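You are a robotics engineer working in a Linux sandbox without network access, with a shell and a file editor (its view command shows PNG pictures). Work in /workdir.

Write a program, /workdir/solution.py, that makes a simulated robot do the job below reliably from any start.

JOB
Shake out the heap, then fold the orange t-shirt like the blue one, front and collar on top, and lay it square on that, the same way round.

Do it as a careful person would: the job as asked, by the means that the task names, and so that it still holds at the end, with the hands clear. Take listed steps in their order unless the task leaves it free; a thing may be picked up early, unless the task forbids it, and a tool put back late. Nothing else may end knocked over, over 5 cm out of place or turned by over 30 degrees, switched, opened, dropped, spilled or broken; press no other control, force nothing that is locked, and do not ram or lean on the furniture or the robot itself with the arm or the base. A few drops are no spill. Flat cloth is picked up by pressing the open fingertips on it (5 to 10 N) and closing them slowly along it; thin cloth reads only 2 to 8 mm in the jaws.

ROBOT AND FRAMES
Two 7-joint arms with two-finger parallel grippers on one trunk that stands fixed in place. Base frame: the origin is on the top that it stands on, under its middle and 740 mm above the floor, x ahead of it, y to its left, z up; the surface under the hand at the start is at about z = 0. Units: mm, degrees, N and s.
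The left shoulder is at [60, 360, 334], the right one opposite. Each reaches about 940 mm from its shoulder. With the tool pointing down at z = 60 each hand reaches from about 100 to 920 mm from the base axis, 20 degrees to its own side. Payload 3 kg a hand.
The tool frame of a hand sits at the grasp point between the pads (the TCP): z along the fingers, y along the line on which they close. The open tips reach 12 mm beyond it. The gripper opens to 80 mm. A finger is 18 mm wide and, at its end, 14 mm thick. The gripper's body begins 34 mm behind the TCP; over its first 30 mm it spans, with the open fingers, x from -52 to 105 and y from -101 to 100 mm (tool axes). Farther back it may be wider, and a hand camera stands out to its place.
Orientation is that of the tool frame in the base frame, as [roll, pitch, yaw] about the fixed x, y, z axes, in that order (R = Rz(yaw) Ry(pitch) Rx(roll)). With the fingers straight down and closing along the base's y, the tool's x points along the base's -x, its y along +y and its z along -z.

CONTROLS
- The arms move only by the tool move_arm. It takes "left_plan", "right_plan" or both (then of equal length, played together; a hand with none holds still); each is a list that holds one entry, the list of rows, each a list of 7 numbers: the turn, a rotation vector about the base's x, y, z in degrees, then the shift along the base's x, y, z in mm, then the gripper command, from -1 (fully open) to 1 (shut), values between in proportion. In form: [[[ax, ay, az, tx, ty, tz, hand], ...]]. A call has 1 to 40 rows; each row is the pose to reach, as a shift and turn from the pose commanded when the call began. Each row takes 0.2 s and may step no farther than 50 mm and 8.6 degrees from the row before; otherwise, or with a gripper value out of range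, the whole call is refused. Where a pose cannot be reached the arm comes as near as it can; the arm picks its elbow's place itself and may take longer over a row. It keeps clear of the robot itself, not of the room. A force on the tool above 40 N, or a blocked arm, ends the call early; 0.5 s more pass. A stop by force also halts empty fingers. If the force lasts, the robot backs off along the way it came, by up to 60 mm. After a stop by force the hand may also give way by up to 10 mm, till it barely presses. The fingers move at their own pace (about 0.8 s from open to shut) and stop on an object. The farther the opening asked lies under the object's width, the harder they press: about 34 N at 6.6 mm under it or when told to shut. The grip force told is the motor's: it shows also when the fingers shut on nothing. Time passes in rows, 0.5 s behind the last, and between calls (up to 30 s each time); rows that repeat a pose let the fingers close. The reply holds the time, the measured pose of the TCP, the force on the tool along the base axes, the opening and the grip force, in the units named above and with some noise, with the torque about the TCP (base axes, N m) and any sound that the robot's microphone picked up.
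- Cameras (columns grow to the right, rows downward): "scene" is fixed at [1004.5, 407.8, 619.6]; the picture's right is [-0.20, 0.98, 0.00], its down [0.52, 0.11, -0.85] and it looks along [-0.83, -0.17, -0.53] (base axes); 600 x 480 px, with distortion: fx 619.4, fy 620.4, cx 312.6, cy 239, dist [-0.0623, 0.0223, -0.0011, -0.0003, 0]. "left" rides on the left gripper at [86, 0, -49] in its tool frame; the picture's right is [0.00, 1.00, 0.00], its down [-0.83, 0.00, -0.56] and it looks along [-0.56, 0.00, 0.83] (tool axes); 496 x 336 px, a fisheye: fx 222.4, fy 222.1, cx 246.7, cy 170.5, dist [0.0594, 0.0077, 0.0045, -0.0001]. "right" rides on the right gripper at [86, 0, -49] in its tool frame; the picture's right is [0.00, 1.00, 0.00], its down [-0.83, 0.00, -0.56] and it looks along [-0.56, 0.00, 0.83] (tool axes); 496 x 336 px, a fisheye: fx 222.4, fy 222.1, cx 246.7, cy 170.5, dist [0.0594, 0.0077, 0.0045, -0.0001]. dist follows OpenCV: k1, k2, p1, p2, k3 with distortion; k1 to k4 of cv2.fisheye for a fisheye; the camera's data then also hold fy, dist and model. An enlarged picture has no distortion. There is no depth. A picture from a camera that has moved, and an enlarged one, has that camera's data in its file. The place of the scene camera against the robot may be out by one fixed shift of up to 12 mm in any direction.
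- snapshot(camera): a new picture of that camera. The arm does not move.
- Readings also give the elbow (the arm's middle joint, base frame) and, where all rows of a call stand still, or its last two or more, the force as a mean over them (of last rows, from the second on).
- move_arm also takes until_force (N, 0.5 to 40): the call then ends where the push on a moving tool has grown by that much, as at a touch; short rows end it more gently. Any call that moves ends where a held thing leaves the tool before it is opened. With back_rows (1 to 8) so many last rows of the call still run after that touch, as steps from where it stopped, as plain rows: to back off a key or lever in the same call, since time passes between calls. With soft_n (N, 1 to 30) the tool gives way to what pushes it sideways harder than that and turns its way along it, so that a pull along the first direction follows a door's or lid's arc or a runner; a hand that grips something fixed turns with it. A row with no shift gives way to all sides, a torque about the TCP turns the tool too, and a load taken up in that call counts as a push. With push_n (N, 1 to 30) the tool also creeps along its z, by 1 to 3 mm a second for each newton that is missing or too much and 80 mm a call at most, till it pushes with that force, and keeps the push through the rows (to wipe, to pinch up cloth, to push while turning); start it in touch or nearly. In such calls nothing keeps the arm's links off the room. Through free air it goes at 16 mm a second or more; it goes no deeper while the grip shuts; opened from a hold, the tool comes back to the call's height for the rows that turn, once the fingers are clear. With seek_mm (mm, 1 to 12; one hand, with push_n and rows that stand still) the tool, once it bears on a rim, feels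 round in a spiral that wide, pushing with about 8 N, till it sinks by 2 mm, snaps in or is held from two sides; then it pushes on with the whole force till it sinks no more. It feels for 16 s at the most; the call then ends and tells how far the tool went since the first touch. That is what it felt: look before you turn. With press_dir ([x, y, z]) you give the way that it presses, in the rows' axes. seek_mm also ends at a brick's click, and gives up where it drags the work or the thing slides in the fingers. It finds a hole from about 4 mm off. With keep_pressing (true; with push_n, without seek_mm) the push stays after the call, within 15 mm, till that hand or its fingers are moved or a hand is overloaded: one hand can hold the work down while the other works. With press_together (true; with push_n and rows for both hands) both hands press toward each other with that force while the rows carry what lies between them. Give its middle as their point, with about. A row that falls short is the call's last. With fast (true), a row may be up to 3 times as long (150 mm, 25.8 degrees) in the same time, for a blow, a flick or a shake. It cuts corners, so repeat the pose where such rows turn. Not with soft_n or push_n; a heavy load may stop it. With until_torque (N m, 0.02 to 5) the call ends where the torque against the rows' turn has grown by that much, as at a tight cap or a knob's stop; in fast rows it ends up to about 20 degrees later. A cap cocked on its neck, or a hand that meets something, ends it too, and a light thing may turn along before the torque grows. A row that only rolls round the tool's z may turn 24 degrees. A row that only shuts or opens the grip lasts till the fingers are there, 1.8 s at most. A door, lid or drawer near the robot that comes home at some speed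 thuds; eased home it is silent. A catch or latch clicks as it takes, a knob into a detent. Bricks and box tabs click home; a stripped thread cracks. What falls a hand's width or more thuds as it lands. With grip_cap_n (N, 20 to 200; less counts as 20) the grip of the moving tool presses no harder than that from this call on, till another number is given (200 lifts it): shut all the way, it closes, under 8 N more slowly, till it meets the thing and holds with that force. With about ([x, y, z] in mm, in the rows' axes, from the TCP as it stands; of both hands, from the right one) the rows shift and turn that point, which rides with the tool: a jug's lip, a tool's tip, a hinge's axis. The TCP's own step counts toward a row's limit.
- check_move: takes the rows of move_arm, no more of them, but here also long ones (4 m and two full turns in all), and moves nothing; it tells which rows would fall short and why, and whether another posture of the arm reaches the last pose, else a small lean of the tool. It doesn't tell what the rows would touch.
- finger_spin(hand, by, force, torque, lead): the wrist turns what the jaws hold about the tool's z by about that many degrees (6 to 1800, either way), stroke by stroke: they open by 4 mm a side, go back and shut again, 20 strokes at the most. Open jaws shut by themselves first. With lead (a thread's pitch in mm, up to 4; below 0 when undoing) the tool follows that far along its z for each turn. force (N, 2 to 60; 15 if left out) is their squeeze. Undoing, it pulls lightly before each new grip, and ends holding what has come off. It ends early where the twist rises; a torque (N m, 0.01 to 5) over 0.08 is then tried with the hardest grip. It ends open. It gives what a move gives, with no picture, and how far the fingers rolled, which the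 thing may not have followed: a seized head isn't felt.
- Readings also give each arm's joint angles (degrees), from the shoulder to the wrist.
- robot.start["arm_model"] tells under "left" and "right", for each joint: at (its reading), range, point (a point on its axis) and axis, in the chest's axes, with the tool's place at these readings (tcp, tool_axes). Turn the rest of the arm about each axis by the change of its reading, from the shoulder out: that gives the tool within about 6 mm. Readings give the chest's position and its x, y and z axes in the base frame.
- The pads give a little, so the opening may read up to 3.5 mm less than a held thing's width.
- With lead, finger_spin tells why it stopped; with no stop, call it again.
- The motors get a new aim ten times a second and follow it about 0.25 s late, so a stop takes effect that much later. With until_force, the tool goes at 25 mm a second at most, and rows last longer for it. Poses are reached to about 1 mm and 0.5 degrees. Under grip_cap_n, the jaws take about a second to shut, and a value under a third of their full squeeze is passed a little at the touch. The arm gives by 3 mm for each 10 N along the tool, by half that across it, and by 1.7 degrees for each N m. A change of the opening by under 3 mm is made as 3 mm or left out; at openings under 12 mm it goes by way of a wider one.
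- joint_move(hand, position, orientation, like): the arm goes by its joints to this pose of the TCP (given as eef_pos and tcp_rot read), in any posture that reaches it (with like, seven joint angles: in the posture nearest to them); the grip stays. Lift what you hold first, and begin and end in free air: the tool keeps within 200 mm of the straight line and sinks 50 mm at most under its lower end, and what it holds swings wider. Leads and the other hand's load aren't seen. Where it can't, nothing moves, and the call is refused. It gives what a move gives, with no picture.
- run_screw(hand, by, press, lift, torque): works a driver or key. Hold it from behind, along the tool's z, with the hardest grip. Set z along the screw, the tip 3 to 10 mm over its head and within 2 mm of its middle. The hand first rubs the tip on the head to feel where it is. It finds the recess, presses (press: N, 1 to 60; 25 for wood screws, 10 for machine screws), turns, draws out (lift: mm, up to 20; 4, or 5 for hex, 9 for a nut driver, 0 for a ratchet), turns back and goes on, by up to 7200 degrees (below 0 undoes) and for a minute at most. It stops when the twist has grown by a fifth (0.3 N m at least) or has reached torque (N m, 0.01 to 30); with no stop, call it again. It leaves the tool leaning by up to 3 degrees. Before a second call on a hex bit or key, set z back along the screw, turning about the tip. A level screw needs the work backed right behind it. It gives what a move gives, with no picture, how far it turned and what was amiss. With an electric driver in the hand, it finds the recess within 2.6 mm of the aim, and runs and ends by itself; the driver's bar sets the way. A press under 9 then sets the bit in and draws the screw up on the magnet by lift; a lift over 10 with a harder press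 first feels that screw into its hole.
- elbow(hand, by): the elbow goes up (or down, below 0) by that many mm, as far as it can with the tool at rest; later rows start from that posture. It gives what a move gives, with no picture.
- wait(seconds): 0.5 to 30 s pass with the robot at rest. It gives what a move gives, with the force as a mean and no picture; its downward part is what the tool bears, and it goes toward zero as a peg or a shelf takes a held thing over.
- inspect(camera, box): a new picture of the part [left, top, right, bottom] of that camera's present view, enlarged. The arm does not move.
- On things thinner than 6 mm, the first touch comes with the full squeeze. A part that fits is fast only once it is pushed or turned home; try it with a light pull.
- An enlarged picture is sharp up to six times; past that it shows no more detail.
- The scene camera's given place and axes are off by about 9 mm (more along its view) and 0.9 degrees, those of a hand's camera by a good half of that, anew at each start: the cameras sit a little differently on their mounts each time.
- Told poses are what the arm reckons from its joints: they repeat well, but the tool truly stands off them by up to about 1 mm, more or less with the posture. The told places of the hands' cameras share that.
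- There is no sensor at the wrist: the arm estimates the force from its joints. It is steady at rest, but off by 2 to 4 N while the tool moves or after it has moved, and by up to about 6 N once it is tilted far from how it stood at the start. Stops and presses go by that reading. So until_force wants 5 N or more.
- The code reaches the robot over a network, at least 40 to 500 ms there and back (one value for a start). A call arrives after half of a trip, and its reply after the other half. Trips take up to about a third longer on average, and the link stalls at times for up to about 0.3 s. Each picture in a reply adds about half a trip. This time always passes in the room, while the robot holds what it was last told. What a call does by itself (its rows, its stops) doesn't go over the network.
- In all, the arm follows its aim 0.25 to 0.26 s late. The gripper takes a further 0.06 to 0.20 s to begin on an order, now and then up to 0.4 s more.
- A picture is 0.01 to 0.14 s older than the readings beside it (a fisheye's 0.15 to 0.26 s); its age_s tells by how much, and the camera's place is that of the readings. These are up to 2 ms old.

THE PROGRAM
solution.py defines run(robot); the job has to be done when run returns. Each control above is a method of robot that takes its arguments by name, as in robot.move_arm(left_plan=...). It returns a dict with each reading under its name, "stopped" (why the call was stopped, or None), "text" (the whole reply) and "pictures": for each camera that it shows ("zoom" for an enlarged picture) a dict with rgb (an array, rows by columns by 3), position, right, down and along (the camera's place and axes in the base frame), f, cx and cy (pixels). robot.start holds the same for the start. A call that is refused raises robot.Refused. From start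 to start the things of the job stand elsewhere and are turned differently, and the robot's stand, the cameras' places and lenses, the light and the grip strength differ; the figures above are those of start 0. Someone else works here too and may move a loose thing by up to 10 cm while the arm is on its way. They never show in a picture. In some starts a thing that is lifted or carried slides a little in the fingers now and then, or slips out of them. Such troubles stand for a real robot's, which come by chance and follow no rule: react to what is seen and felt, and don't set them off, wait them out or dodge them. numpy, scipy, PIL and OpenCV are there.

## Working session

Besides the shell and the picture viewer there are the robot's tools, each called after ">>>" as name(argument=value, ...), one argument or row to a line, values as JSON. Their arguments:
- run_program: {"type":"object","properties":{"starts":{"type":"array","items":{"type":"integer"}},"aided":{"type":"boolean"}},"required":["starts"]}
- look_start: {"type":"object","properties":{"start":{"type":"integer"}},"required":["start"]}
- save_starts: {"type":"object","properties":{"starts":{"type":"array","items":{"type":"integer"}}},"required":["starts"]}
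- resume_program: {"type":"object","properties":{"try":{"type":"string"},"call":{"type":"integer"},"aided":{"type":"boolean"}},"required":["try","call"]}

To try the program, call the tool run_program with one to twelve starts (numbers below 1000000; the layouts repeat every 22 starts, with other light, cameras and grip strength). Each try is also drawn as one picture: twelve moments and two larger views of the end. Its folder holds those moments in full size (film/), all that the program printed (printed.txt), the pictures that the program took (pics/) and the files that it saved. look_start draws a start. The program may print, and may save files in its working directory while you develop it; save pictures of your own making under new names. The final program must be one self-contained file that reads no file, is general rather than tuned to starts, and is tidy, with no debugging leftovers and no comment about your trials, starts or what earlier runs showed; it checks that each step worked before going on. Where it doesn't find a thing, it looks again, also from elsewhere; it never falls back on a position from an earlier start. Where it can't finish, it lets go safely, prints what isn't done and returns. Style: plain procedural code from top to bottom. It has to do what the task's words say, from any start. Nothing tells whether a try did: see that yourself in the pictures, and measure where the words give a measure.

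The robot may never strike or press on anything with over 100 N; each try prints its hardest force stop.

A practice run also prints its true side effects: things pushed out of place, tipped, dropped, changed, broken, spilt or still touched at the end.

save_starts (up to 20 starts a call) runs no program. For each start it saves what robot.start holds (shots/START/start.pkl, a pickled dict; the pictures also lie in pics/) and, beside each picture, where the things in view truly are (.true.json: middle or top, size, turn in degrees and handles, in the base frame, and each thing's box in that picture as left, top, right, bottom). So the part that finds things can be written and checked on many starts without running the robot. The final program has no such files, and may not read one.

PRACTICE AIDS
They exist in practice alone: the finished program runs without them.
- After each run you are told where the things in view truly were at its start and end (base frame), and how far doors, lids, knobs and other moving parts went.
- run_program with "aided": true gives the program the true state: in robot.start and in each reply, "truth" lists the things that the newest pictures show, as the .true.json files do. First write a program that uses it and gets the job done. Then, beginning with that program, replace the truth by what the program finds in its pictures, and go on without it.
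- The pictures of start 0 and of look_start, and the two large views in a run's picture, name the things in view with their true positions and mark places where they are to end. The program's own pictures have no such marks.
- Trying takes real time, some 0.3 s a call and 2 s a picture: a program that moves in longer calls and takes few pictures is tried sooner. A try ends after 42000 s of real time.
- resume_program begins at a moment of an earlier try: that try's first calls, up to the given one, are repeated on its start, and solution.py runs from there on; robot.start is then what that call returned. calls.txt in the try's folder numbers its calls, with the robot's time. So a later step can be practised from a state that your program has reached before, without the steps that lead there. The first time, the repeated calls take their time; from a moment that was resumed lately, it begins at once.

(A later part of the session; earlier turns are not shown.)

```bash
cd /workdir && cat dev/parts/4_cloth.py dev/parts/5_spread.py
```

```text
# ---------------------------------------------------------------- handling cloth

def holding(hands, middle, z, angle, span=0, roll=10):
    """Poses of shut hands that stand span apart along angle, with their cameras outward.

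    The wrists of hands that are close together roll apart, unless the arm is bent too sharply for that.
    """
    poses = {}
    for h in hands:
        outward = SIDE[h] * heading(angle)
        p = middle + outward * span / 2
        lean = (len(hands) == 2) * (np.asarray(span) < 200) * np.clip((abs(p - SHOULDER[h]) + z - 390) / 8, 0, roll)
        poses[h] = pose(p, np.maximum(z, height(p, 5) + 22), angle - 90 - 90 * SIDE[h], outward * lean)
    return poses


def descent(h, grip, opening, inward, levels):
    """Poses so far above a pinch, with the jaws open and the finger on the inward side over the grip."""
    p = flat(grip) - inward * opening / 2
    lean = lean_of(leaned(h, pose(p, PINCH_Z, grip[..., 3], lean_of(grip))))
    z = PINCH_Z + 0.15 * abs(lean) + scene["pile_top"] * (off_pile(p) < -5)
    return pose(p[..., None], z[..., None] + levels, grip[..., 3:4], lean[..., None], opening)


def pinch_room(grips, opening, inward=0):
    return room({h: descent(h, grip, opening, inward, [135, 60, 0]) for h, grip in grips.items()}).min(-1)


def holds(h, least=0.7):
    return h in shut_hands() and least < now["reply"][h + "_opening"]


def check_hold(hands):
    for h in hands:
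        if not holds(h):
            raise RuntimeError(f"the {h} hand holds no cloth")


def pinch(grips, opening, inward=0, least=1.5):
    """Presses the open fingertips on the cloth and shuts them slowly; the one on the inward side stands still."""
    above = {h: descent(h, grip, opening, inward, [135, 42]) for h, grip in grips.items()}
    aside = {h: flat(grip) - np.mean([flat(g) for g in grips.values()]) for h, grip in grips.items()}
    travel({h: way[0] + pose(unit(aside[h]) * over(150 - abs(aside[h])), 0, 0) for h, way in above.items()})
    go(above, 100)
    gaps = np.r_[np.linspace(opening, 12, 5), 0, 0]
    for h, grip in grips.items():
        way = descent(h, grip, opening, inward, [25, 20, 15, 10, 6, 4, 2])
        for deeper in (0, 0.6, 1.2):
            go({h: way}, may_stop=True, until_force=12)
            z = max(way[-1, 2] - 2, now["reply"][h + "_eef_pos"][2] - 2.2) - deeper
            go({h: pose(flat(grip) - inward * gaps / 2, z + (gaps == 0), grip[3], lean_of(way[-1]), gaps)}, may_stop=True)
            if holds(h, least) or z > way[-1, 2] + 8:
                break
            go({h: pose(flat(now[h]), now[h][2] + np.array([4, 4, 4]), grip[3], lean_of(now[h]), opening)})
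    check_hold(grips)


def let_go(hands, toward, opening, stroke=0, climb=0):
    """Opens with one finger standing still, strokes the cloth's edge flat and rises."""
    shifts = toward * (opening * np.array([0.25] + [0.5] * 6) + stroke * np.array([0, 0, 0, 0.5, 1, 1, 1]))
    rises = np.array([0, 0, 0, climb / 2, climb, 50, 110])
    gaps = opening * np.array([0.5] + [1] * 6)
    keep = [0, 1, 2, 3, 4, 5, 6] if stroke > 20 else [0, 1, 2, 4, 5, 6] if stroke else [0, 1, 2, 5, 6]
    go({h: pose(flat(now[h]) + shifts, now[h][2] + rises, now[h][3], lean_of(now[h]), gaps)[keep] for h in hands})


def set_down(hands):
    """Lowers what these hands hold, opens them and lifts them clear."""
    ways = {}
    for h in hands:
        low = min(now[h][2], height(flat(now[h])) + 45)
        lean = unit(lean_of(now[h])) * min(abs(lean_of(now[h])), 12) * (abs(flat(now["left"] - now["right"])) < 200)
        ways[h] = pose(flat(now[h]), low + np.array([0, 0, 0, 0, 110]), now[h][3], lean, np.array([0, 34, 34, 34, 34]))
    go(ways)


def lift(goals, speed):
    """Peels the held shirt off the table and takes it to these poses."""
    start, end = (np.mean([flat(poses[h]) for h in goals]) for poses in (now, goals))
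    middle = start + (scene["shirt"] - start) * np.array([0.08, 0.3, 0.4, 0.2, 0]) + (end - start) * np.array([0, 0, 0, 0.5, 1])
    share, ways = np.array([0, 0.1, 0.4, 0.7, 1]), {}
    for h, goal in goals.items():
        first, last = flat(now[h]) - start + 1e-6, flat(goal) - end + 1e-6
        ways[h] = now[h] + np.outer(share, goal - now[h])
        z = now[h][2] + (goal[2] - now[h][2]) * np.array([0.15, 0.5, 1, 1, 1])
        ways[h][:, :3] = in_space(middle + first * (last / first) ** share, z)
    go(ways, speed)
    check_hold(goals)


def recover(keep_hold):
    """After a hitch: opens the hands and lifts them clear. One that holds the shirt up may keep it."""
    now["reply"] = now["robot"].wait(seconds=0.5)
    take_bearings(HANDS)
    keeper = [h for h in HANDS if keep_hold and holds(h) and now[h][2] > 120][:1]
    for h in (None, *HANDS):
        try:
            if h is None:
                if not keeper and any(map(holds, HANDS)):
                    set_down(shut_hands())
            elif h in keeper:
                scene["shirt"] = flat(now[h])
            elif now[h][6] == 0 or now[h][2] < 120:
                go({h: pose(flat(now[h]), now[h][2] + np.zeros(3), now[h][3], lean_of(now[h]), 34)})
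                go({h: pose(flat(now[h]), max(now[h][2], 150), now[h][3], lean_of(now[h]), 34)})
        except (RuntimeError, now["robot"].Refused) as hitch:
            print("while letting go:", hitch)


# ---------------------------------------------------------------- choosing places

def awkward(h, p):
    """How hard it is for this hand to work at p."""
    reach = abs(p - SHOULDER[h])
    cramped = over(310 - reach) + 2 * over(280 - reach) + 3 * over(260 - abs(p - SHOULDER[OTHER[h]]))
    return cramped + over(reach - 680) + over(170 - np.real(p))


def pair_cost(frame, spot):
    """How hard it is to work with the left hand at this spot of the frame and the right one opposite."""
    askew = abs(np.angle(frame[1], deg=True))
    return awkward("left", place(frame, spot)) + awkward("right", place(frame, np.conj(spot))) + askew / 4


def crowding(frame, half):
    """The cost of a cloth of this half outline reaching onto the pile, against the arms or over the table's edge."""
    free = [off_pile(GRID) - 15, -outside(scene["table"], GRID) - 5] + [abs(GRID - s) - 105 for s in SHOULDER.values()]
    rim = even_outline(mirrored(half))[0]
    points = place((frame[0][:, None], frame[1][:, None]), np.r_[rim[::4], (rim[::12] + rim.mean()) / 2, rim.mean()])
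    depth = over(-value_at(np.min(free, 0), points)).max(1)
    return 5 * depth + depth**2 / 4


def spots(xs, ys, angles, lengths=0):
    """Every combination of a place, a direction and a length."""
    return [a.ravel() for a in np.meshgrid(xs[:, None] + 1j * ys, heading(angles), lengths)]


def cheapest(cost, margin):
    """The index of the cheapest candidate that leaves the arms room (margin gives that)."""
    for chunk in np.argsort(cost)[:1600].reshape(-1, 40):
        spare = margin(chunk)
        if spare.max() > 6:
            return chunk[np.argmin(cost[chunk] + over(20 - spare) + 1e4 * (spare <= 6))]
    raise RuntimeError("no room to lay the shirt")


# ---------------------------------------------------------------- shaking out

def shake_and_lay(hands, frame, laid, cost, drop, spans):
    """Lifts the held shirt, shakes it and lays its free end out flat; the hands keep their hold.

    The cheapest of the candidates is taken: frame is where the free end comes to lie, pointing away
    from the hands, and laid is the length that is laid. Gives the frame that was taken.
    """
    def way(k):
        away, far = frame[1][k, None], laid[k, None]
        back = np.array([-20, -20, 5, 0, 0, 0]) + far * np.array([0, 0, 0, 0.5, 1, 1])
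        z = np.minimum(drop - back + [95, 50, 0, 0, 0, 0], [np.inf] * 5 + [45])
        span = spans[0] + (spans[1] - spans[0]) * np.array([0, 0, 0, 0.5, 1, 1])
        angle = pair_angle(away * (1j if len(hands) == 2 else -SIDE[hands[0]]))
        return holding(hands, frame[0][k, None] - away * back, z, angle, span)

    k = cheapest(cost, lambda k: room(way(k), PARK).min(-1))
    ways = way(k)
    scene["lay"] = None, None
    lift({h: p[0] for h, p in ways.items()}, 90)
    flicks = np.array([-1, 1, -1, 1, -1, 1, 0, 0, 0, 0, 0])
    go({h: p[0] + pose(45 * frame[1][k] * flicks, 45 * flicks, 0) for h, p in ways.items()}, 135)
    go({h: p[1:-1] for h, p in ways.items()})
    scene["shirt"] = frame[0][k] - frame[1][k] * min(laid[k], 280) / 2
    check_hold(hands)
    return frame[0][k], frame[1][k]


def lay_in_line(h):
    """Lays the shirt that hangs from this hand in a line, with its lowest tip toward the other hand."""
    end, away, laid = spots(np.arange(160, 401, 20), SIDE[h] * np.arange(20, 261, 20),
                            -90 * SIDE[h] + np.arange(-45, 46, 7.5), 270)
    frame = (end + away * laid, away)
    cost = crowding(frame, [100 + 70j, -300 + 70j]) / 2 + 2 * awkward(OTHER[h], place(frame, 66)) + awkward(h, end) / 2
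    cost += abs(frame[0] - 280 + 50j * SIDE[h]) / 3
    return shake_and_lay([h], frame, laid, cost, TIP_DROP, (0, 0))


def toward_trunk(longest):
    """Candidates for a lay with both hands that ends before the trunk: frames, lengths and the cost of the hands' place."""
    end, away, laid = spots(np.arange(110, 291, 15), np.arange(-90, 91, 15), np.arange(-45, 46, 7.5), np.arange(longest, 99, -10))
    return (end + away * laid, away), laid, longest - laid + 0.15 * pair_cost((end, away), 130j)


def lay_by_tips(span, keeper=None, changes=2):
    """Lays out what hangs below the two held tips; below both sleeves that is the hem.

    The keeper holds on while the other hand looks for a better tip and changes over to it.
    """
    frame, laid, cost = toward_trunk(190)
    cost += crowding(frame, [12 + 150j, -90 + 170j, -190 + 170j]) + pair_cost(frame, -30 + 128j)
    lay = shake_and_lay(HANDS, frame, laid, cost, TIPS_DROP, (span, min(span, 260)))
    if keeper:
        free = OTHER[keeper]
        set_down([free])
        shirt = glance(place(lay, -70 + 70j * SIDE[free]))
        if shirt and not flat_hem(shirt, lay):
            top = free_sleeve(shirt, lay)
            if top and top[1] == SIDE[free] and sleeve(shirt, *top)[0] == free and abs(top[0][1] - lay[1]) > 0.27:
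                take([free], *sleeve(shirt, *top)[1])
                return lay_by_tips(TIPS_SPAN)
            if not top and changes:
                take([free], *just_inside(shirt, outermost(shirt, lay, -40 + 40j * SIDE[free], 1, 150)))
                return lay_by_tips(250, free, changes - 1)
    set_down(shut_hands())
    scene["lay"] = "by two tips", lay


def lay_by_hem(grips, inward):
    """Takes the hem's corners and lays the shirt's upper half out, with its collar away from the robot."""
    pinch(grips, 30, inward)
    frame, laid, cost = toward_trunk(190)
    cost += crowding(frame, [25, 32 + 76j, -30 + 195j, -90 + 230j, -170 + 195j, -195 + 145j]) + pair_cost(frame, -50 + 72j)
    cost += sum(np.minimum(*(awkward(h, place(frame, -102 + s)) for h in HANDS)) for s in (160j, -160j)) + 3 * over(160 - laid)
    lay = shake_and_lay(HANDS, frame, laid, cost, HEM_DROP, (HEM_SPAN, HEM_SPAN))
    fold_hem(lay)


def take(hands, spot, inward):
    """Pinches this spot across the inward direction with the first of these hands that has room; gives that hand."""
    angles = 90 + np.arange(-120, 121, 15)
    for h in hands:
        grips = holding([h], spot, 0, angles)
        spare = pinch_room(grips, 40)
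        k = np.argmax(np.minimum(spare, 20) - abs(angles - 90) / 30 + 5 * abs((heading(angles) / inward).real))
        if spare[k] > 0:
            pinch({h: grips[h][k]}, 40)
            return h
    raise RuntimeError("the shirt is out of reach")


def just_inside(shirt, tip):
    """A spot on the cloth just inside this point of its outline, and the direction that leads there."""
    inward = unit(GRID[shirt["mask"] & (abs(GRID - tip) < 45)].mean() - tip)
    return tip + 24 * inward, inward


def outermost(shirt, frame, around, outward, within):
    """The outline's outermost point near this place of the frame."""
    points = local(frame, shirt["edge"][0])
    return shirt["edge"][0][np.argmax((points / outward).real - 100 * over(abs(points - around) - within))]


def best_fit(shirt, model, directions):
    frame = fits(shirt["edge"], model, directions, 1)[0]
    return matched(shirt["edge"], model, frame).mean(), frame


def face_up(shirt, around):
    return np.sum(abs(shirt["print"] - around) < 70) * CELL**2 > 1000


def flat_hem(shirt, lay):
    """The grips for the hem's corners and their inward direction, if the hem lies flat there; else None."""
    share, frame = best_fit(shirt, pattern(HEM), lay[1] * heading(np.arange(-24, 25, 3)))
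    left, right = (outermost(shirt, frame, 143j * side, 1 + 1j * side, 50) - frame[1] * (38 + 18j * side) for side in (1, -1))
    if share > 0.75 and area(shirt["mask"]) > 52000:
        return holding(HANDS, (left + right) / 2, 0, pair_angle(left - right), abs(left - right)), 1j * unit(left - right)
    return None


def sleeve(shirt, frame, side):
    """The hand that has to take this sleeve for the shirt to end face down, and where to take it."""
    hand = "left" if (side > 0) != face_up(shirt, place(frame, -145)) else "right"
    return hand, just_inside(shirt, outermost(shirt, frame, -110 + 190j * side, 1j * side, 80))


def free_sleeve(shirt, lay):
    """Where a shoulder with its sleeve lies flat: the frame of the shirt's top and the side of that sleeve; else None."""
    model, found = pattern(TOP + SLEEVE), []
    for side in (1, -1):
        shown = part_of(model, side * model[0].imag > -100)
        found.append((*best_fit(shirt, shown, lay[1] * heading(-side * np.arange(-5, 71, 3))), side))
    share, frame, side = max(found, key=lambda f: f[0])
    return (frame, side) if share > 0.7 and abs(np.angle(frame[1] / lay[1], deg=True)) < 56 else None


def spread(h, owner, doubt=40):
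    """Passes the shirt on till it hangs by a true tip in the owner's hand; then lays it out by that and the lowest tip.

    From a true tip the shirt is longest. The more doubt there is about the hold, the more length is asked for.
    """
    for passes in range(5):
        line = lay_in_line(h)
        for held in (True, False):
            shirt = glance(line[0])
            if shirt is None:
                raise RuntimeError("the shirt is out of sight")
            tip = outermost(shirt, line, -80, 1, 220)
            beyond = local(line, tip).real
            if held and h == owner and beyond > 12 + doubt - 15 * passes**2:
                take([OTHER[h]], *just_inside(shirt, tip))
                return lay_by_tips(min(330 + beyond, TIPS_SPAN), owner)
            if held:
                set_down([h])
        owner = OTHER[owner]
        h = take([owner, OTHER[owner]], *just_inside(shirt, tip))
    raise RuntimeError("the shirt stays tangled")


def spread_by_sleeve(shirt, frame, sides):
    owner, where = min((sleeve(shirt, frame, side) for side in sides), key=lambda s: awkward(s[0], s[1][0]))
    spread(take([owner, OTHER[owner]], *where), owner, 0)


def spread_by_tip(shirt, merit):
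    """Spreads the shirt from the point of its outline with the most merit that can be taken well."""
    points = shirt["edge"][0]
    unsound = over(outside(scene["table"], points) + 30) + over(25 - off_pile(points))
    unsound += np.minimum(*(awkward(h, points) for h in HANDS))
    luck = now["dice"].uniform(0, 1 + 40 * scene["hitches"], len(points))
    spot, inward = just_inside(shirt, points[np.argmax(merit - unsound + luck)])
    h = take(sorted(HANDS, key=lambda h: awkward(h, spot) + abs(spot - SHOULDER[h]) / 20), spot, inward)
    spread(h, h)


def spread_further(shirt, lay):
    """Goes on from a lay by two tips: to the hem if that lies flat, else toward a hold on both sleeves."""
    hem = flat_hem(shirt, lay)
    if hem and pinch_room(hem[0], 30, hem[1]) > -3:
        return lay_by_hem(*hem)
    if top := free_sleeve(shirt, lay):
        return spread_by_sleeve(shirt, top[0], top[1:])
    return spread_by_tip(shirt, local(lay, shirt["edge"][0]).real)
```

```bash
cd /workdir && cat dev/parts_v2/6_fold.py; diff dev/parts_v2/5_spread.py dev/parts/5_spread.py; diff dev/parts_v2/1_head.py dev/parts/1_head.py
```

```text
# ---------------------------------------------------------------- folding

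def edge_along(shirt, frame, start, direction):
    """How far the cloth reaches from a point of the frame in this direction."""
    steps = np.arange(0, 260.0)
    on_cloth = value_at(shirt["mask"], place(frame, start + direction * steps))
    return steps[on_cloth.argmin()]


def widths(shirt, frame):
    """How far the cloth reaches to the left and to the right, at three places along the sleeves."""
    return np.array([[edge_along(shirt, frame, t, 1j * side) for t in (-60, -90, -120)] for side in (1, -1)])


def top_of(shirt, lay):
    """The frame of a shirt that was laid by its hem, and whether it lies ready to be folded."""
    model = pattern(TOP + [-165 + 170j, -175 + 145j, -260 + 145j])
    model = part_of(model, (model[0].real > -58) | (model[0].real < -180))
    _, frame = best_fit(shirt, model, lay[1] * heading(np.arange(-8, 9, 2)))
    shoulders = matched(shirt["edge"], model, frame)[model[0].real > -58].mean()
    return frame, shoulders > 0.6 and widths(shirt, frame)[:, 1:].min() > 125 and not face_up(shirt, place(frame, -145))


def fold_sleeve(shirt, frame, side):
    """Pinches the sleeve's edge and turns it over onto the back; one that is folded too wide is drawn further in."""
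    inward, reach = -1j * side * frame[1], widths(shirt, frame)[int(side < 0)]
    folded = reach[1] < 125
    along = -65 - 27 * reach.argmax() if folded else -86
    edge = min(edge_along(shirt, frame, along, 1j * side), 200)
    start = place(frame, along + 1j * side * (edge - 32))
    goal = place(frame, along - 4 + 1j * side * (2 * FOLD_LINE - edge - 12 if folded else 8))
    sweep = np.linspace(0, np.pi, 7)[1:]
    p = start + (goal - start) * (1 - np.cos(sweep)) / 2
    z = np.interp(sweep, [0, np.pi], [18, 30]) + min(0.55 * abs(goal - start), 60) * np.sin(sweep)
    choices = []
    for h in HANDS:
        for angle in pair_angle(inward * np.array([1j, -1j])):
            grips, way = holding([h], start, 0, angle), holding([h], p, z, angle)
            spare = min(pinch_room(grips, 28, inward), room(way).min(), 30)
            choices.append((spare - abs(angle - 90) / 50 - awkward(h, start) / 10 - abs(start - SHOULDER[h]) / 100, spare, grips, way))
    _, spare, grips, way = max(choices, key=lambda c: c[0])
    if spare < -5:
        raise RuntimeError("a sleeve is out of reach")
    pinch(grips, 28, inward)
    go(way)
    check_hold(grips)
    let_go(grips, inward, 30, 8, 15)


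def s_way(frame, base, span):
    """The hands' way that lays the hanging shirt in this frame: hem first, then the chest back over it.

    Hands that are drawn together and turned keep the sides of the hem shut as it lands.
    """
    along = np.array([52, 52, -46, -114, -142, -112, -42, 15, 48])
    z = np.array([405, 365, 295, 210, 165, 180, 160, 108, 40])
    origin, direction = np.asarray(frame[0])[..., None], np.asarray(frame[1])[..., None]
    gathered = np.array([1, 1, 1, 1, 1, 0.7, 0.3, 0, 0])
    spans = np.maximum(span + 10 - (10 + GATHER) * gathered, 124)
    ways = holding(HANDS, origin + direction * along, z + base, pair_angle(direction / 1j), spans)
    return {h: way + pose(0, 0, SIDE[h] * TWIST * gathered) for h, way in ways.items()}


def free_spot(span):
    """A frame on the bare table where the folded shirt can be laid and be fetched by one hand."""
    spot, direction, _ = spots(np.arange(200, 601, 20), np.arange(-400, 401, 20), 180 + np.arange(-45, 46, 15))
    carrier = min(HANDS, key=lambda h: abs(scene["pile"][0] - SHOULDER[h]))
    frame = (spot, direction)
    cost = crowding(frame, [130 + 110j, -130 + 110j]) + 2 * awkward(carrier, place(frame, -60))
    cost += sum(pair_cost((spot, -direction), t + 72j) for t in (140, -110)) + abs(direction - scene["pile"][1]) * 20
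    k = cheapest(cost, lambda k: room(s_way((spot[k], direction[k]), 0, span)).min(-1))
    return spot[k], direction[k]


def fold_in_half(shirt, frame):
    """Lifts the shirt by its shoulders and lays it folded on the pile, or beside it if both hands cannot get there."""
    aside = 1j * np.array([1, -1]) * (np.clip(widths(shirt, frame)[:, :2].mean(1), 82, 98) - 14)
    left, right = (place(frame, s - 60 - INSET + edge_along(shirt, frame, s - 60, 1)) for s in aside)
    span = abs(left - right)
    spot = None if room(s_way(scene["pile"], scene["pile_top"], span)).min() > 2 else free_spot(span)
    base = 0 if spot else scene["pile_top"]
    pinch(holding(HANDS, (left + right) / 2, 0, pair_angle(left - right), span), min(INSET, 28), 1j * unit(left - right))
    scene["lay"] = None, None
    lift({h: way[0] for h, way in s_way(spot or scene["pile"], base, span).items()}, 45)
    follow_pile([corrected(p) for p in snap(HANDS)])
    target = spot or scene["pile"]
    scene["shirt"] = target[0]
    go(s_way(target, base, span))
    check_hold(HANDS)
    let_go(HANDS, target[1], 24, 53)
    scene["lay"] = "folded", None


def fold(shirt, frame):
    """Does the next fold of the shirt that lies face down in this frame. False if it no longer lends itself to that."""
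    collar = pattern(TOP)
    in_place = matched(shirt["edge"], collar, frame)[abs(collar[0].imag) < 70].mean() > 0.4
    reach = widths(shirt, frame)
    too_wide = np.array([1, -1])[(reach - [0, 0, 6]).max(1) > FOLD_LINE + 10 + 5 * scene["folds"]]
    scene["folds"] += 1
    if not in_place or reach.min() < 66 or scene["folds"] > 4:
        return False
    for side in too_wide:
        fold_sleeve(shirt, frame, side)
    if too_wide.size == 0:
        fold_in_half(shirt, frame)
    return True


def folded_frame(shirt):
    """The frame of the shirt if it lies neatly folded, front up, else None."""
    if not face_up(shirt, shirt["middle"]) or not 0.7 < area(shirt["mask"]) / 32000 < 1.4:
        return None
    points = shirt["edge"][0]
    turn = heading(cv2.minAreaRect(np.c_[points.real, points.imag].astype("f4"))[2]) * 1j ** np.arange(4)
    direction = turn[np.argmax(((shirt["middle"] - shirt["print"].mean()) / turn).real)]
    q = points / direction
    low, high = (np.percentile(q.real, k) + 1j * np.percentile(q.imag, k) for k in (2, 98))
    frame, size = ((low + high) / 2 * direction, direction), high - low
    filled = area(shirt["mask"]) / (size.real * size.imag)
    print_at = local(frame, shirt["print"].mean())
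    neat = abs(size.real - 194) < 25 and abs(size.imag - 174) < 25 and filled > 0.85 and abs(print_at.imag) < 22
    return frame if neat else None


def off_target(frame):
    """How far the folded shirt's corners are from where they belong."""
    corners = np.array([95 + 84j, 95 - 84j, -95 + 84j, -95 - 84j])
    miss = local(scene["pile"], place(frame, corners)) - corners
    return max(abs(miss.real).max(), abs(miss.imag).max())


def carry(shirt, frame):
    """Takes the folded shirt by the middle of its fold and lays it on the pile, collar end first."""
    start = place(frame, 46 - edge_along(shirt, frame, 0, -1))
    goal, direction = scene["pile"]
    p = np.r_[start + frame[1] * np.array([16, 76, 76]), goal + direction * np.array([95, 85, 10, -52])]
    z = np.r_[height(start) + np.array([90, 200, 240]), scene["pile_top"] + np.array([225, 160, 95, 27])]
    choices = []
    for h in HANDS:
        for first in pair_angle(frame[1] * np.array([1j, -1j])):
            for full_turn in (-360, 0, 360):
                turn = np.angle(direction / frame[1], deg=True) + full_turn
                grips = holding([h], start, 0, first)
                way = holding([h], p, z, first + turn * np.array([0, 0, 0, 1, 1, 1, 1]))
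                spare = min(pinch_room(grips, 44, frame[1]), room(way).min(), 30)
                choices.append((spare - abs(turn) / 50, grips, way))
    spare, grips, way = max(choices, key=lambda c: c[0])
    if spare < -8:
        raise RuntimeError("the pile is out of reach")
    pinch(grips, 44, frame[1], 4)
    go(way)
    check_hold(grips)
    scene["shirt"] = goal
    let_go(grips, -direction, 44)


# ---------------------------------------------------------------- the job

def advance():
    """Looks at the shirt and does the next step. True once it lies folded on the pile."""
    if shut_hands():
        return spread(shut_hands()[0], shut_hands()[0])
    shirt = look() if scene["shirt"] is not None else None
    if shirt is None:
        scene["shirt"] = survey(now["dice"].uniform(-12, 12) if "camera_error" in scene else 0)
        return False
    how, frame = scene["lay"]
    if how == "by two tips" and scene["hitches"] < 2:
        return spread_further(shirt, frame)
    if how == "by the hem" and scene["hitches"] < 2:
        frame, ready = top_of(shirt, frame)
        if not ready:
            return spread_by_sleeve(shirt, frame, (1, -1))
        how = "face down"
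        scene.update(lay=(how, frame), folds=0)
    if how == "face down" and fold(shirt, frame):
        return False
    if how == "folded" and (frame := folded_frame(shirt)):
        return off_target(frame) < 20 or carry(shirt, frame)
    return spread_by_tip(shirt, abs(shirt["edge"][0] - shirt["middle"]))


def run(robot):
    scene.clear()
    scene.update(shirt=None, lay=(None, None), hitches=0)
    now.clear()
    now.update(robot=robot, reply=robot.start, dice=np.random.default_rng(0))
    take_bearings(HANDS)
    for _ in range(ROUNDS):
        try:
            if advance():
                print("The orange t-shirt lies folded on the blue one.")
                return
            scene["hitches"] = 0
        except (RuntimeError, robot.Refused) as hitch:
            print("step broken off:", hitch)
            scene["hitches"] += 1
            recover(scene["hitches"] < 2)
    recover(False)
    print("Not done: the orange t-shirt does not lie neatly folded on the blue one.")
70c70
<     """Takes the hem's corners and lays the shirt out with its collar away from the robot."""
---
>     """Takes the hem's corners and lays the shirt's upper half out, with its collar away from the robot."""
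72,74c72,74
<     frame, laid, cost = toward_trunk(HEM_DROP - 6)
<     cost += crowding(frame, [25, 32 + 76j, -30 + 195j, -90 + 230j, -170 + 195j, -250 + 145j]) + pair_cost(frame, -40 + 72j)
<     cost += sum(np.minimum(*(awkward(h, place(frame, -102 + s)) for h in HANDS)) for s in (160j, -160j)) + 3 * over(180 - laid)
---
>     frame, laid, cost = toward_trunk(190)
>     cost += crowding(frame, [25, 32 + 76j, -30 + 195j, -90 + 230j, -170 + 195j, -195 + 145j]) + pair_cost(frame, -50 + 72j)
>     cost += sum(np.minimum(*(awkward(h, place(frame, -102 + s)) for h in HANDS)) for s in (160j, -160j)) + 3 * over(160 - laid)
76,77c76
<     set_down(HANDS)
<     scene["lay"] = "by the hem", lay
---
>     fold_hem(lay)
42d41
< GATHER, TWIST, INSET = 22, 0, 31
```

```bash
cd /workdir && cat dev/parts_h/6_fold.py; cat dev/hooks.py dev/cheat.py dev/xh.py
```

```text
# ---------------------------------------------------------------- folding

def edge_along(shirt, frame, start, direction):
    """How far the cloth reaches from a point of the frame in this direction."""
    steps = np.arange(0, 260.0)
    on_cloth = value_at(shirt["mask"], place(frame, start + direction * steps))
    return steps[on_cloth.argmin()]


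def widths(shirt, frame):
    """How far the cloth reaches to the left and to the right, at three places from the shoulders down."""
    return np.array([[edge_along(shirt, frame, t, 1j * side) for t in (-45, -100, -155)] for side in (1, -1)])


def top_of(shirt, lay):
    """The frame of a shirt that was laid by its hem, and whether it lies ready to be folded."""
    model = pattern(TOP + [-165 + 170j, -175 + 145j, -260 + 145j])
    model = part_of(model, (model[0].real > -58) | (model[0].real < -180))
    _, frame = best_fit(shirt, model, lay[1] * heading(np.arange(-8, 9, 2)))
    shoulders = matched(shirt["edge"], model, frame)[model[0].real > -58].mean()
    return frame, shoulders > 0.6 and widths(shirt, frame)[:, 1:].min() > 125 and not face_up(shirt, place(frame, -145))


def fold_hem(frame):
    """Lays the held hem back over the shirt, up to its shoulders."""
    start = local(frame, flat(now["left"] + now["right"]) / 2).real
    along, z = np.array([max(start, -178), -120, -78, -48]), np.array([135, 115, 74, 22])
    go(holding(HANDS, place(frame, along), z, pair_angle(1j * frame[1]), HEM_SPAN))
    check_hold(HANDS)
    let_go(HANDS, frame[1], 30, 8)
    scene.update(lay=("face down", frame), folds=0, shirt=place(frame, -95))


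def fold_sleeve(shirt, frame, side):
    """Pinches the sleeve's edge and turns it over onto the back; one that is folded too wide is drawn further in."""
    inward, reach = -1j * side * frame[1], widths(shirt, frame)[int(side < 0)]
    folded = reach[1] < 125
    along = -55 - 45 * reach.argmax() if folded else -100
    edge = min(edge_along(shirt, frame, along, 1j * side), 200)
    start = place(frame, along + 1j * side * (edge - 32))
    goal = place(frame, along + 1j * side * max(2 * FOLD_LINE - edge + (-12 if folded else 5), -8))
    sweep = np.linspace(0, np.pi, 7)[1:]
    p = start + (goal - start) * (1 - np.cos(sweep)) / 2
    z = np.interp(sweep, [0, np.pi], [18, 34]) + min(0.55 * abs(goal - start), 60) * np.sin(sweep)
    choices = []
    for h in HANDS:
        for angle in pair_angle(inward * np.array([1j, -1j])):
            grips, way = holding([h], start, 0, angle), holding([h], p, z, angle)
            spare = min(pinch_room(grips, 28, inward), room(way).min(), 30)
            choices.append((spare - abs(angle - 90) / 50 - awkward(h, start) / 10 - abs(start - SHOULDER[h]) / 100, spare, grips, way))
    _, spare, grips, way = max(choices, key=lambda c: c[0])
    if spare < -5:
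        raise RuntimeError("a sleeve is out of reach")
    pinch(grips, 28, inward)
    go(way)
    check_hold(grips)
    let_go(grips, inward, 30, 8, 15)


def laying_way(frame, base, span):
    """The hands' way that lays the hanging packet in this frame, fold first and front up."""
    along, z = np.array([-92, -92, -60, -5, 50]), np.array([215, 152, 138, 105, 42])
    origin, direction = np.asarray(frame[0])[..., None], np.asarray(frame[1])[..., None]
    return holding(HANDS, origin + direction * along, z + base, pair_angle(direction / 1j), span + 6, 15)


def free_spot(span):
    """A frame on the bare table where the folded shirt can be laid and be fetched by one hand."""
    spot, direction, _ = spots(np.arange(200, 601, 20), np.arange(-400, 401, 20), 180 + np.arange(-45, 46, 15))
    carrier = min(HANDS, key=lambda h: abs(scene["pile"][0] - SHOULDER[h]))
    frame = (spot, direction)
    cost = crowding(frame, [130 + 110j, -130 + 110j]) + 2 * awkward(carrier, place(frame, -60))
    cost += sum(pair_cost((spot, -direction), t + 72j) for t in (140, -110)) + abs(direction - scene["pile"][1]) * 20
    k = cheapest(cost, lambda k: room(laying_way((spot[k], direction[k]), 0, span)).min(-1))
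    return spot[k], direction[k]


def turn_over(shirt, frame):
    """Lifts the packet by its shoulders and lays it front up on the pile, or beside it if both hands cannot get there."""
    aside = 1j * np.array([1, -1]) * np.maximum(widths(shirt, frame)[:, 0] - 17, 64)
    left, right = (place(frame, s - 100 + edge_along(shirt, frame, s - 60, 1)) for s in aside)
    span = abs(left - right)
    spot = None if room(laying_way(scene["pile"], scene["pile_top"], span)).min() > 2 else free_spot(span)
    base = 0 if spot else scene["pile_top"]
    pinch(holding(HANDS, (left + right) / 2, 0, pair_angle(left - right), span), 36, 1j * unit(left - right))
    scene["lay"] = None, None
    lift({h: way[0] for h, way in laying_way(spot or scene["pile"], base, span).items()}, 45)
    follow_pile([corrected(p) for p in snap(HANDS)])
    target = spot or scene["pile"]
    scene["shirt"] = target[0]
    go(laying_way(target, base, span))
    check_hold(HANDS)
    let_go(HANDS, target[1], 24, 53)
    scene["lay"] = "folded", None


def fold(shirt, frame):
    """Does the next fold of the shirt that lies face down in this frame. False if it no longer lends itself to that."""
    reach = widths(shirt, frame)
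    too_wide = np.array([1, -1])[reach.max(1) > FOLD_LINE + 14 + 5 * scene["folds"]]
    scene["folds"] += 1
    if reach.min() < 60 or scene["folds"] > 4:
        return False
    for side in too_wide:
        fold_sleeve(shirt, frame, side)
    if too_wide.size == 0:
        turn_over(shirt, frame)
    return True


def folded_frame(shirt):
    """The frame of the shirt if it lies neatly folded, front up, else None."""
    if not face_up(shirt, shirt["middle"]) or not 0.7 < area(shirt["mask"]) / 32000 < 1.4:
        return None
    points = shirt["edge"][0]
    turn = heading(cv2.minAreaRect(np.c_[points.real, points.imag].astype("f4"))[2]) * 1j ** np.arange(4)
    direction = turn[np.argmax(((shirt["middle"] - shirt["print"].mean()) / turn).real)]
    q = points / direction
    low, high = (np.percentile(q.real, k) + 1j * np.percentile(q.imag, k) for k in (2, 98))
    frame, size = ((low + high) / 2 * direction, direction), high - low
    filled = area(shirt["mask"]) / (size.real * size.imag)
    print_at = local(frame, shirt["print"].mean())
    neat = abs(size.real - 194) < 25 and abs(size.imag - 174) < 25 and filled > 0.85 and abs(print_at.imag) < 22
    return frame if neat else None


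def off_target(frame):
    """How far the folded shirt's corners are from where they belong."""
    corners = np.array([95 + 84j, 95 - 84j, -95 + 84j, -95 - 84j])
    miss = local(scene["pile"], place(frame, corners)) - corners
    return max(abs(miss.real).max(), abs(miss.imag).max())


def carry(shirt, frame):
    """Takes the folded shirt by the middle of its fold and lays it on the pile, collar end first."""
    start = place(frame, 46 - edge_along(shirt, frame, 0, -1))
    goal, direction = scene["pile"]
    p = np.r_[start + frame[1] * np.array([16, 76, 76]), goal + direction * np.array([95, 85, 10, -52])]
    z = np.r_[height(start) + np.array([90, 200, 240]), scene["pile_top"] + np.array([225, 160, 95, 27])]
    choices = []
    for h in HANDS:
        for first in pair_angle(frame[1] * np.array([1j, -1j])):
            for full_turn in (-360, 0, 360):
                turn = np.angle(direction / frame[1], deg=True) + full_turn
                grips = holding([h], start, 0, first)
                way = holding([h], p, z, first + turn * np.array([0, 0, 0, 1, 1, 1, 1]))
                spare = min(pinch_room(grips, 44, frame[1]), room(way).min(), 30)
                choices.append((spare - abs(turn) / 50, grips, way))
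    spare, grips, way = max(choices, key=lambda c: c[0])
    if spare < -8:
        raise RuntimeError("the pile is out of reach")
    pinch(grips, 44, frame[1], 4)
    go(way)
    check_hold(grips)
    scene["shirt"] = goal
    let_go(grips, -direction, 44)


# ---------------------------------------------------------------- the job

def advance():
    """Looks at the shirt and does the next step. True once it lies folded on the pile."""
    if shut_hands():
        return spread(shut_hands()[0], shut_hands()[0])
    shirt = look() if scene["shirt"] is not None else None
    if shirt is None:
        scene["shirt"] = survey(now["dice"].uniform(-12, 12) if "camera_error" in scene else 0)
        return False
    how, frame = scene["lay"]
    if how == "by two tips" and scene["hitches"] < 2:
        return spread_further(shirt, frame)
    if how == "face down" and fold(shirt, frame):
        return False
    if how == "folded" and (frame := folded_frame(shirt)):
        return off_target(frame) < 20 or carry(shirt, frame)
    return spread_by_tip(shirt, abs(shirt["edge"][0] - shirt["middle"]))


def run(robot):
    scene.clear()
    scene.update(shirt=None, lay=(None, None), hitches=0)
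    now.clear()
    now.update(robot=robot, reply=robot.start, dice=np.random.default_rng(0))
    take_bearings(HANDS)
    for _ in range(ROUNDS):
        try:
            if advance():
                print("The orange t-shirt lies folded on the blue one.")
                return
            scene["hitches"] = 0
        except (RuntimeError, robot.Refused) as hitch:
            print("step broken off:", hitch)
            scene["hitches"] += 1
            recover(scene["hitches"] < 2)
    recover(False)
    print("Not done: the orange t-shirt does not lie neatly folded on the blue one.")


# ======== dev hooks
import os, time, pickle, traceback
_T0 = time.time(); _N = [0]
_MOCK = os.environ.get("MOCKDIR")
LIMIT = float(os.environ.get("LIMIT", 380))
def say(*a):
    with open("log.txt", "a") as f: f.write(" ".join(map(str, a)) + "\n")
print = say
def _c(p): return f"({p.real:.0f},{p.imag:.0f})"
def _f(fr): return _c(fr[0]) + f"@{np.angle(fr[1], deg=True):.0f}"
def _t(): return f"t={now['reply']['time']:.0f} c={_V.get('calls')}"
def _wrap(name, after=None, before=None):
    f = globals()[name]
    def g(*a, **k):
        if before: before(*a, **k)
        r = f(*a, **k)
        if after: after(r, *a, **k)
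        return r
    globals()[name] = g
_V = {"tag": "start"}
def _tag(t): return lambda *a, **k: _V.update(tag=t)
def _save():
    if "im" in _V: cv2.imwrite(_V["name"], _V["im"][::-1, ::-1, ::-1])
def _px(p): q = (np.asarray(p) - _V["o"]) / 1.5; return np.stack([q.imag, q.real], -1).round().astype("i4")
def _dots(P, c):
    for q in _px(P): cv2.circle(_V["im"], tuple(map(int, q)), 0, c)
def _truth(key):
    return [t for t in _V.get("truth") or [] if key in t["name"]]
def _after_follow(r, pics):
    _V["pic"] = pics[0]
    if len(pics) > 1: say("   hang", _true_in((np.mean([flat(now[h]) for h in HANDS]), 1j * unit(flat(now["left"]) - flat(now["right"])))))
    if len(pics) > 1 or abs(_V.get("pile", 0) - scene["pile"][0]) > 4: say("   pile", _f(scene["pile"]), [(t["centre"], t.get("yaw")) for t in _truth("blue") + _truth("yellow")]); _V["pile"] = scene["pile"][0]
_wrap("follow_pile", _after_follow)
def _after_look(sh, p, z=0):
    _N[0] += 1
    c = sh["middle"] if sh else p
    _V["o"] = c - 300 - 300j; g = _V["o"] + 1.5 * (np.arange(400)[:, None] + 1j * np.arange(400))
    _V["im"] = np.clip(np.exp(np.nan_to_num(from_above(_V["pic"], height(g) + 4, g))) * 1.4, 0, 255).astype("u1")
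    _V["name"] = f"v_{_N[0]:02d}.png"
    pickle.dump({"pic": _V["pic"], "scene": dict(scene), "truth": _V.get("truth"), "last": _V.get("last"), "now": {h: now[h] for h in HANDS}}, open(f"s_{_N[0]:02d}.pkl", "wb"))
    if sh: _dots(sh["edge"][0], (0, 255, 0))
    _dots(even_outline(place(scene["pile"], mirrored(FOLDED)))[0][::2], (255, 255, 255))
    if "last" in _V: _dots(place(_V["last"], np.r_[np.arange(-60, 61, 6) * 1j, -np.arange(0, 90, 6)]), (120, 120, 255))
    for t in _truth("orange"):
        if "own_corners" in t:
            for k, q in enumerate(_px(flat(np.array(t["own_corners"] + [t["neck"]])))): cv2.putText(_V["im"], "o", (int(q[0]) - 4, int(q[1]) + 3), 0, 0.45, [(255, 0, 255), (255, 0, 255), (0, 0, 0), (0, 0, 0), (255, 255, 255)][k], 1)
    _save()
    say(f"L{_N[0]} {_t()} real={time.time()-_T0:.0f} step={_V['tag']}", sh and f"mid {_c(sh['middle'])} area {area(sh['mask'])/1000:.0f} print {len(sh['print'])*CELL**2:.0f} whole {sh['whole']} held {shut_hands()}")
_wrap("glance", _after_look)
def _after_fit(r, sh, model, dirs):
    if r[0] > 0.62: _dots(place(r[1], model[0]), (80, 200, 255)); _save()
    say(f"   fit {len(model[0])} {r[0]:.2f} {_f(r[1])}")
_wrap("best_fit", _after_fit)
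_wrap("top_of", lambda r, sh, lay: say("   top", _f((local(lay, r[0][0]), r[0][1] / lay[1])), r[1], widths(sh, r[0]).astype(int).tolist()))
def _before_pinch(grips, opening, inward=0, least=0):
    if "im" in _V:
        for h, g in grips.items():
            d = 1j * heading(g[3]) * opening / 2; m = flat(g) - inward * opening / 2
            cv2.line(_V["im"], *[tuple(map(int, q)) for q in _px([m - d, m + d])], (255, 255, 0) if h == "left" else (0, 255, 255), 2)
        _save()
    _V["tries"] = []
def _hands(hs): return " ".join(f"{h[0]}{now[h][:6].round().astype(int).tolist()} op {now['reply'][h+'_opening']}" for h in hs)
_wrap("pinch", lambda r, grips, *a, **k: say("   pinch", _t(), _hands(grips), *_V["tries"]), _before_pinch)
def _after_go(r, ways, speed=45, may_stop=False, **k):
    R = now["reply"]
    if may_stop:
        h = list(ways)[0]; _V["tries"].append(f"[z{R[h+'_eef_pos'][2]} F{R[h+'_wrist_force'][2]:.0f}{' STOP' if R['stopped'] else ''}" if k else f"{R[h+'_opening']}{' STOP' if R['stopped'] else ''}]")
    for h in ways:
        if not _MOCK:
            e = np.linalg.norm(arm_balls(h, now[h])[0][len(HAND_BALLS)] - R[h + "_elbow"])
            if e > 130 and abs(e - _V.get("e", 0)) > 30: _V["e"] = e; say("   elbow off", h, round(e), now[h].round().tolist(), R[h + "_joint angles"])
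            q5 = R[h + "_joint angles"][4]
            if abs(q5) > 50 and abs(q5 - _V.get("q5" + h, 0)) > 25: _V["q5" + h] = q5; say("   wrist off", h, now[h].round().tolist(), R[h + "_joint angles"])
_wrap("go", _after_go)
def _after_lay(r, hands, frame, laid, cost, drop, spans):
    _V["last"] = r; _V["tag"] = {TIP_DROP: "line", TIPS_DROP: "tips", HEM_DROP: "hem"}[drop]
    say("   laid", _V["tag"], _f(r), _t(), _hands(hands))
_wrap("shake_and_lay", _after_lay)
_wrap("fold_hem", None, _tag("half")); _wrap("fold_sleeve", None, _tag("sleeve")); _wrap("turn_over", None, _tag("folded")); _wrap("carry", None, _tag("carried"))
def _shot(tag):
    if _MOCK or not _V.get("film"): return
    p = np.mean([now[h][:3] for h in shut_hands()], 0) - [0, 0, 120] if shut_hands() else in_space(scene["shirt"], 40)
    c = _V["scenecam"]; x, y, d = (p - c["position"]) @ camera_axes(c); r = min(c["f"] * (200 if shut_hands() else 160) / abs(d), 299)
    u, v = np.clip(c["cx"] + c["f"] * x / d, r, 600 - r), np.clip(c["cy"] + c["f"] * y / d, min(r, 240), 480 - min(r, 240))
    try: z = now["robot"].inspect(camera="scene", box=[max(0, int(u - r)), max(0, int(v - r)), min(600, int(u + r)), min(480, int(v + r))])["pictures"]["zoom"]["rgb"]
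    except now["robot"].Refused: return
    _V["k"] = _V.get("k", 0) + 1; cv2.imwrite(f"x_{_V['k']:02d}{tag}.png", z[..., ::-1])
_wrap("lift", lambda *a: _V["tag"] == "folded" and _shot("hang"))
_wrap("let_go", lambda *a: _V["tag"] in ("folded", "carried") and _shot("done"), lambda *a: _V["tag"] in ("folded", "carried") and _shot("laid"))
_wrap("let_go", None, lambda hs, *a, **k: say("   release", _t(), _hands(hs)))
_wrap("recover", None, lambda k: say("   recover", _t(), _hands(HANDS), _V.get("tries", "")) or _V.update(tag=_V["tag"].rstrip("X") + "X"))
_wrap("survey", lambda r, *a: say("survey", _t(), r, "pile" in scene and (_f(scene["pile"]), round(scene["pile_top"]), scene["table"][1].round().tolist(), scene["camera_error"].round(1).tolist())))
def _true_in(fr):
    return [np.round(np.c_[local(fr, flat(P)).real, local(fr, flat(P)).imag, P[:, 2]]).astype(int).tolist() for P in [np.array(t["own_corners"] + [t["neck"], t["centre"]]) for t in _truth("orange") if "own_corners" in t]]
def _shape_in(fr):
    return [(np.round(np.c_[local(fr, flat(P)).real, local(fr, flat(P)).imag, P[:, 2]]).astype(int).tolist(), t["top_z"], t["lies_open"]) for t in _truth("orange") for P in [np.array(t["corners"])]]
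_wrap("fold", None, lambda sh, fr: say("   widths", widths(sh, fr).astype(int).tolist(), _true_in(fr), _shape_in(fr)))
def _after_folded(r, sh):
    q = local(r or scene["pile"], sh["edge"][0])
    say("   folded", r and (_f((local(scene["pile"], r[0]), r[1] / scene["pile"][1])), round(off_target(r))), "size", round(np.ptp(q.real)), round(np.ptp(q.imag)))
    say("   true", _true_in(r if r and abs(r[0] - scene["pile"][0]) > 100 else scene["pile"]), [(t["centre"], t.get("yaw")) for t in _truth("blue")], _f(scene["pile"]))
    say("   shape", _shape_in(r if r and abs(r[0] - scene["pile"][0]) > 100 else scene["pile"]))
    if not _MOCK:
        z = now["robot"].inspect(camera=_V["pic"]["hand"], box=[178, 60, 318, 200])["pictures"]["zoom"]["rgb"]
        cv2.imwrite(f"z_{_N[0]:02d}.png", z[..., ::-1])
_wrap("folded_frame", _after_folded)
def _before_adv():
    if now["reply"]["time"] - now["robot"].start["time"] > LIMIT + 90 * (scene["lay"][0] in ("by the hem", "face down", "folded")): raise SystemExit
_wrap("advance", None, _before_adv)
_run = run
class _Spy:
    def __init__(s, r): s.r = r; s.start = r.start; s.Refused = r.Refused; _V["calls"] = 0
    def __getattr__(s, name):
        def f(**k):
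            try: out = getattr(s.r, name)(**k)
            except s.Refused as e: say("   REFUSED", name, str(e)[:160], k.get("position", "")); raise
            _V["calls"] += 1
            if "short" in out.get("text", ""): say("   TEXT", out["text"][max(0, out["text"].index("short") - 60):][:260].replace("\n", " "))
            if name == "snapshot": _V["truth"] = out.get("truth")
            return out
        return f
def run(robot):
    if "scene" in robot.start.get("pictures", {}): _V["scenecam"] = robot.start["pictures"]["scene"]; _V["film"] = True
    try: _run(_Spy(robot))
    except SystemExit: say("time limit")
    except Exception: say(traceback.format_exc()[-900:])
    say("end", _t(), f"real={time.time()-_T0:.0f}")
# practice only: find sleeves by the truth, stop after the first fold
def _sleeves(): 
    t = [t for t in _truth("orange") if "own_corners" in t]
    return flat(np.array(t[0]["own_corners"][2:])) if t else None
_by_tip = spread_by_tip
def spread_by_tip(shirt, merit):
    S = _sleeves()
    if _V.get("folds", 0) >= FOLDS_WANTED: raise SystemExit
    if S is not None and scene["hitches"] == 0:
        P = shirt["edge"][0]
        c = [(abs(P - s).min() + awkward(h, s) / 3 + over(25 - off_pile(s)), h, P[abs(P - s).argmin()]) for h, s in zip(HANDS, S)]
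        d, h, tip = min(c, key=lambda c: c[0])
        if d < 45: return spread(take([h, OTHER[h]], *just_inside(shirt, tip)), h, 0)
    return _by_tip(shirt, merit)
_sleeve = sleeve
def sleeve(shirt, frame, side):
    hand, where = _sleeve(shirt, frame, side); S = _sleeves()
    return (hand if S is None else HANDS[abs(S - where[0]).argmin()]), where
_wrap("turn_over", lambda *a: _V.update(folds=_V.get("folds", 0) + 1))
FOLDS_WANTED = 1
def _variant(r, *a):
    v = VARIANTS[min(VARIANTS, key=lambda p: abs(p - scene["pile"][0]))]
    globals().update(v); say("   variant", v)
_wrap("survey", _variant)
PILES = {0: 537-4j, 1: 181-566j, 2: 311-499j, 3: 394+12j, 4: 629+104j, 5: 514-11j, 6: 513-7j, 7: 431-3j, 8: 547+167j, 9: 419+40j, 10: 584+299j, 11: 605+92j, 12: 415+55j, 13: 573+39j, 14: 488-26j, 15: 465+72j, 16: 607+86j, 17: 363-539j, 18: 594+64j, 19: 527-7j}
# experiment helpers on top of the real program
def truth_now():
    now["robot"].snapshot(camera="scene")
def pairframe(): return (np.mean([flat(now[h]) for h in HANDS]), 1j * unit(flat(now["left"]) - flat(now["right"])))
def note(tag, frame=None, shot=False):
    if _MOCK: return
    now["robot"].wait(seconds=0.8); truth_now()
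    if not _truth("orange"): now["robot"].snapshot(camera="left")
    say(f"{tag:10s}", _true_in(frame or pairframe()), _shape_in(frame or pairframe()), [now["reply"][h + "_opening"] for h in HANDS])
    if shot: _shot(tag)
def twisted(poses, twist):
    return {h: p + SIDE[h] * twist * np.eye(7)[3] for h, p in poses.items()}
```

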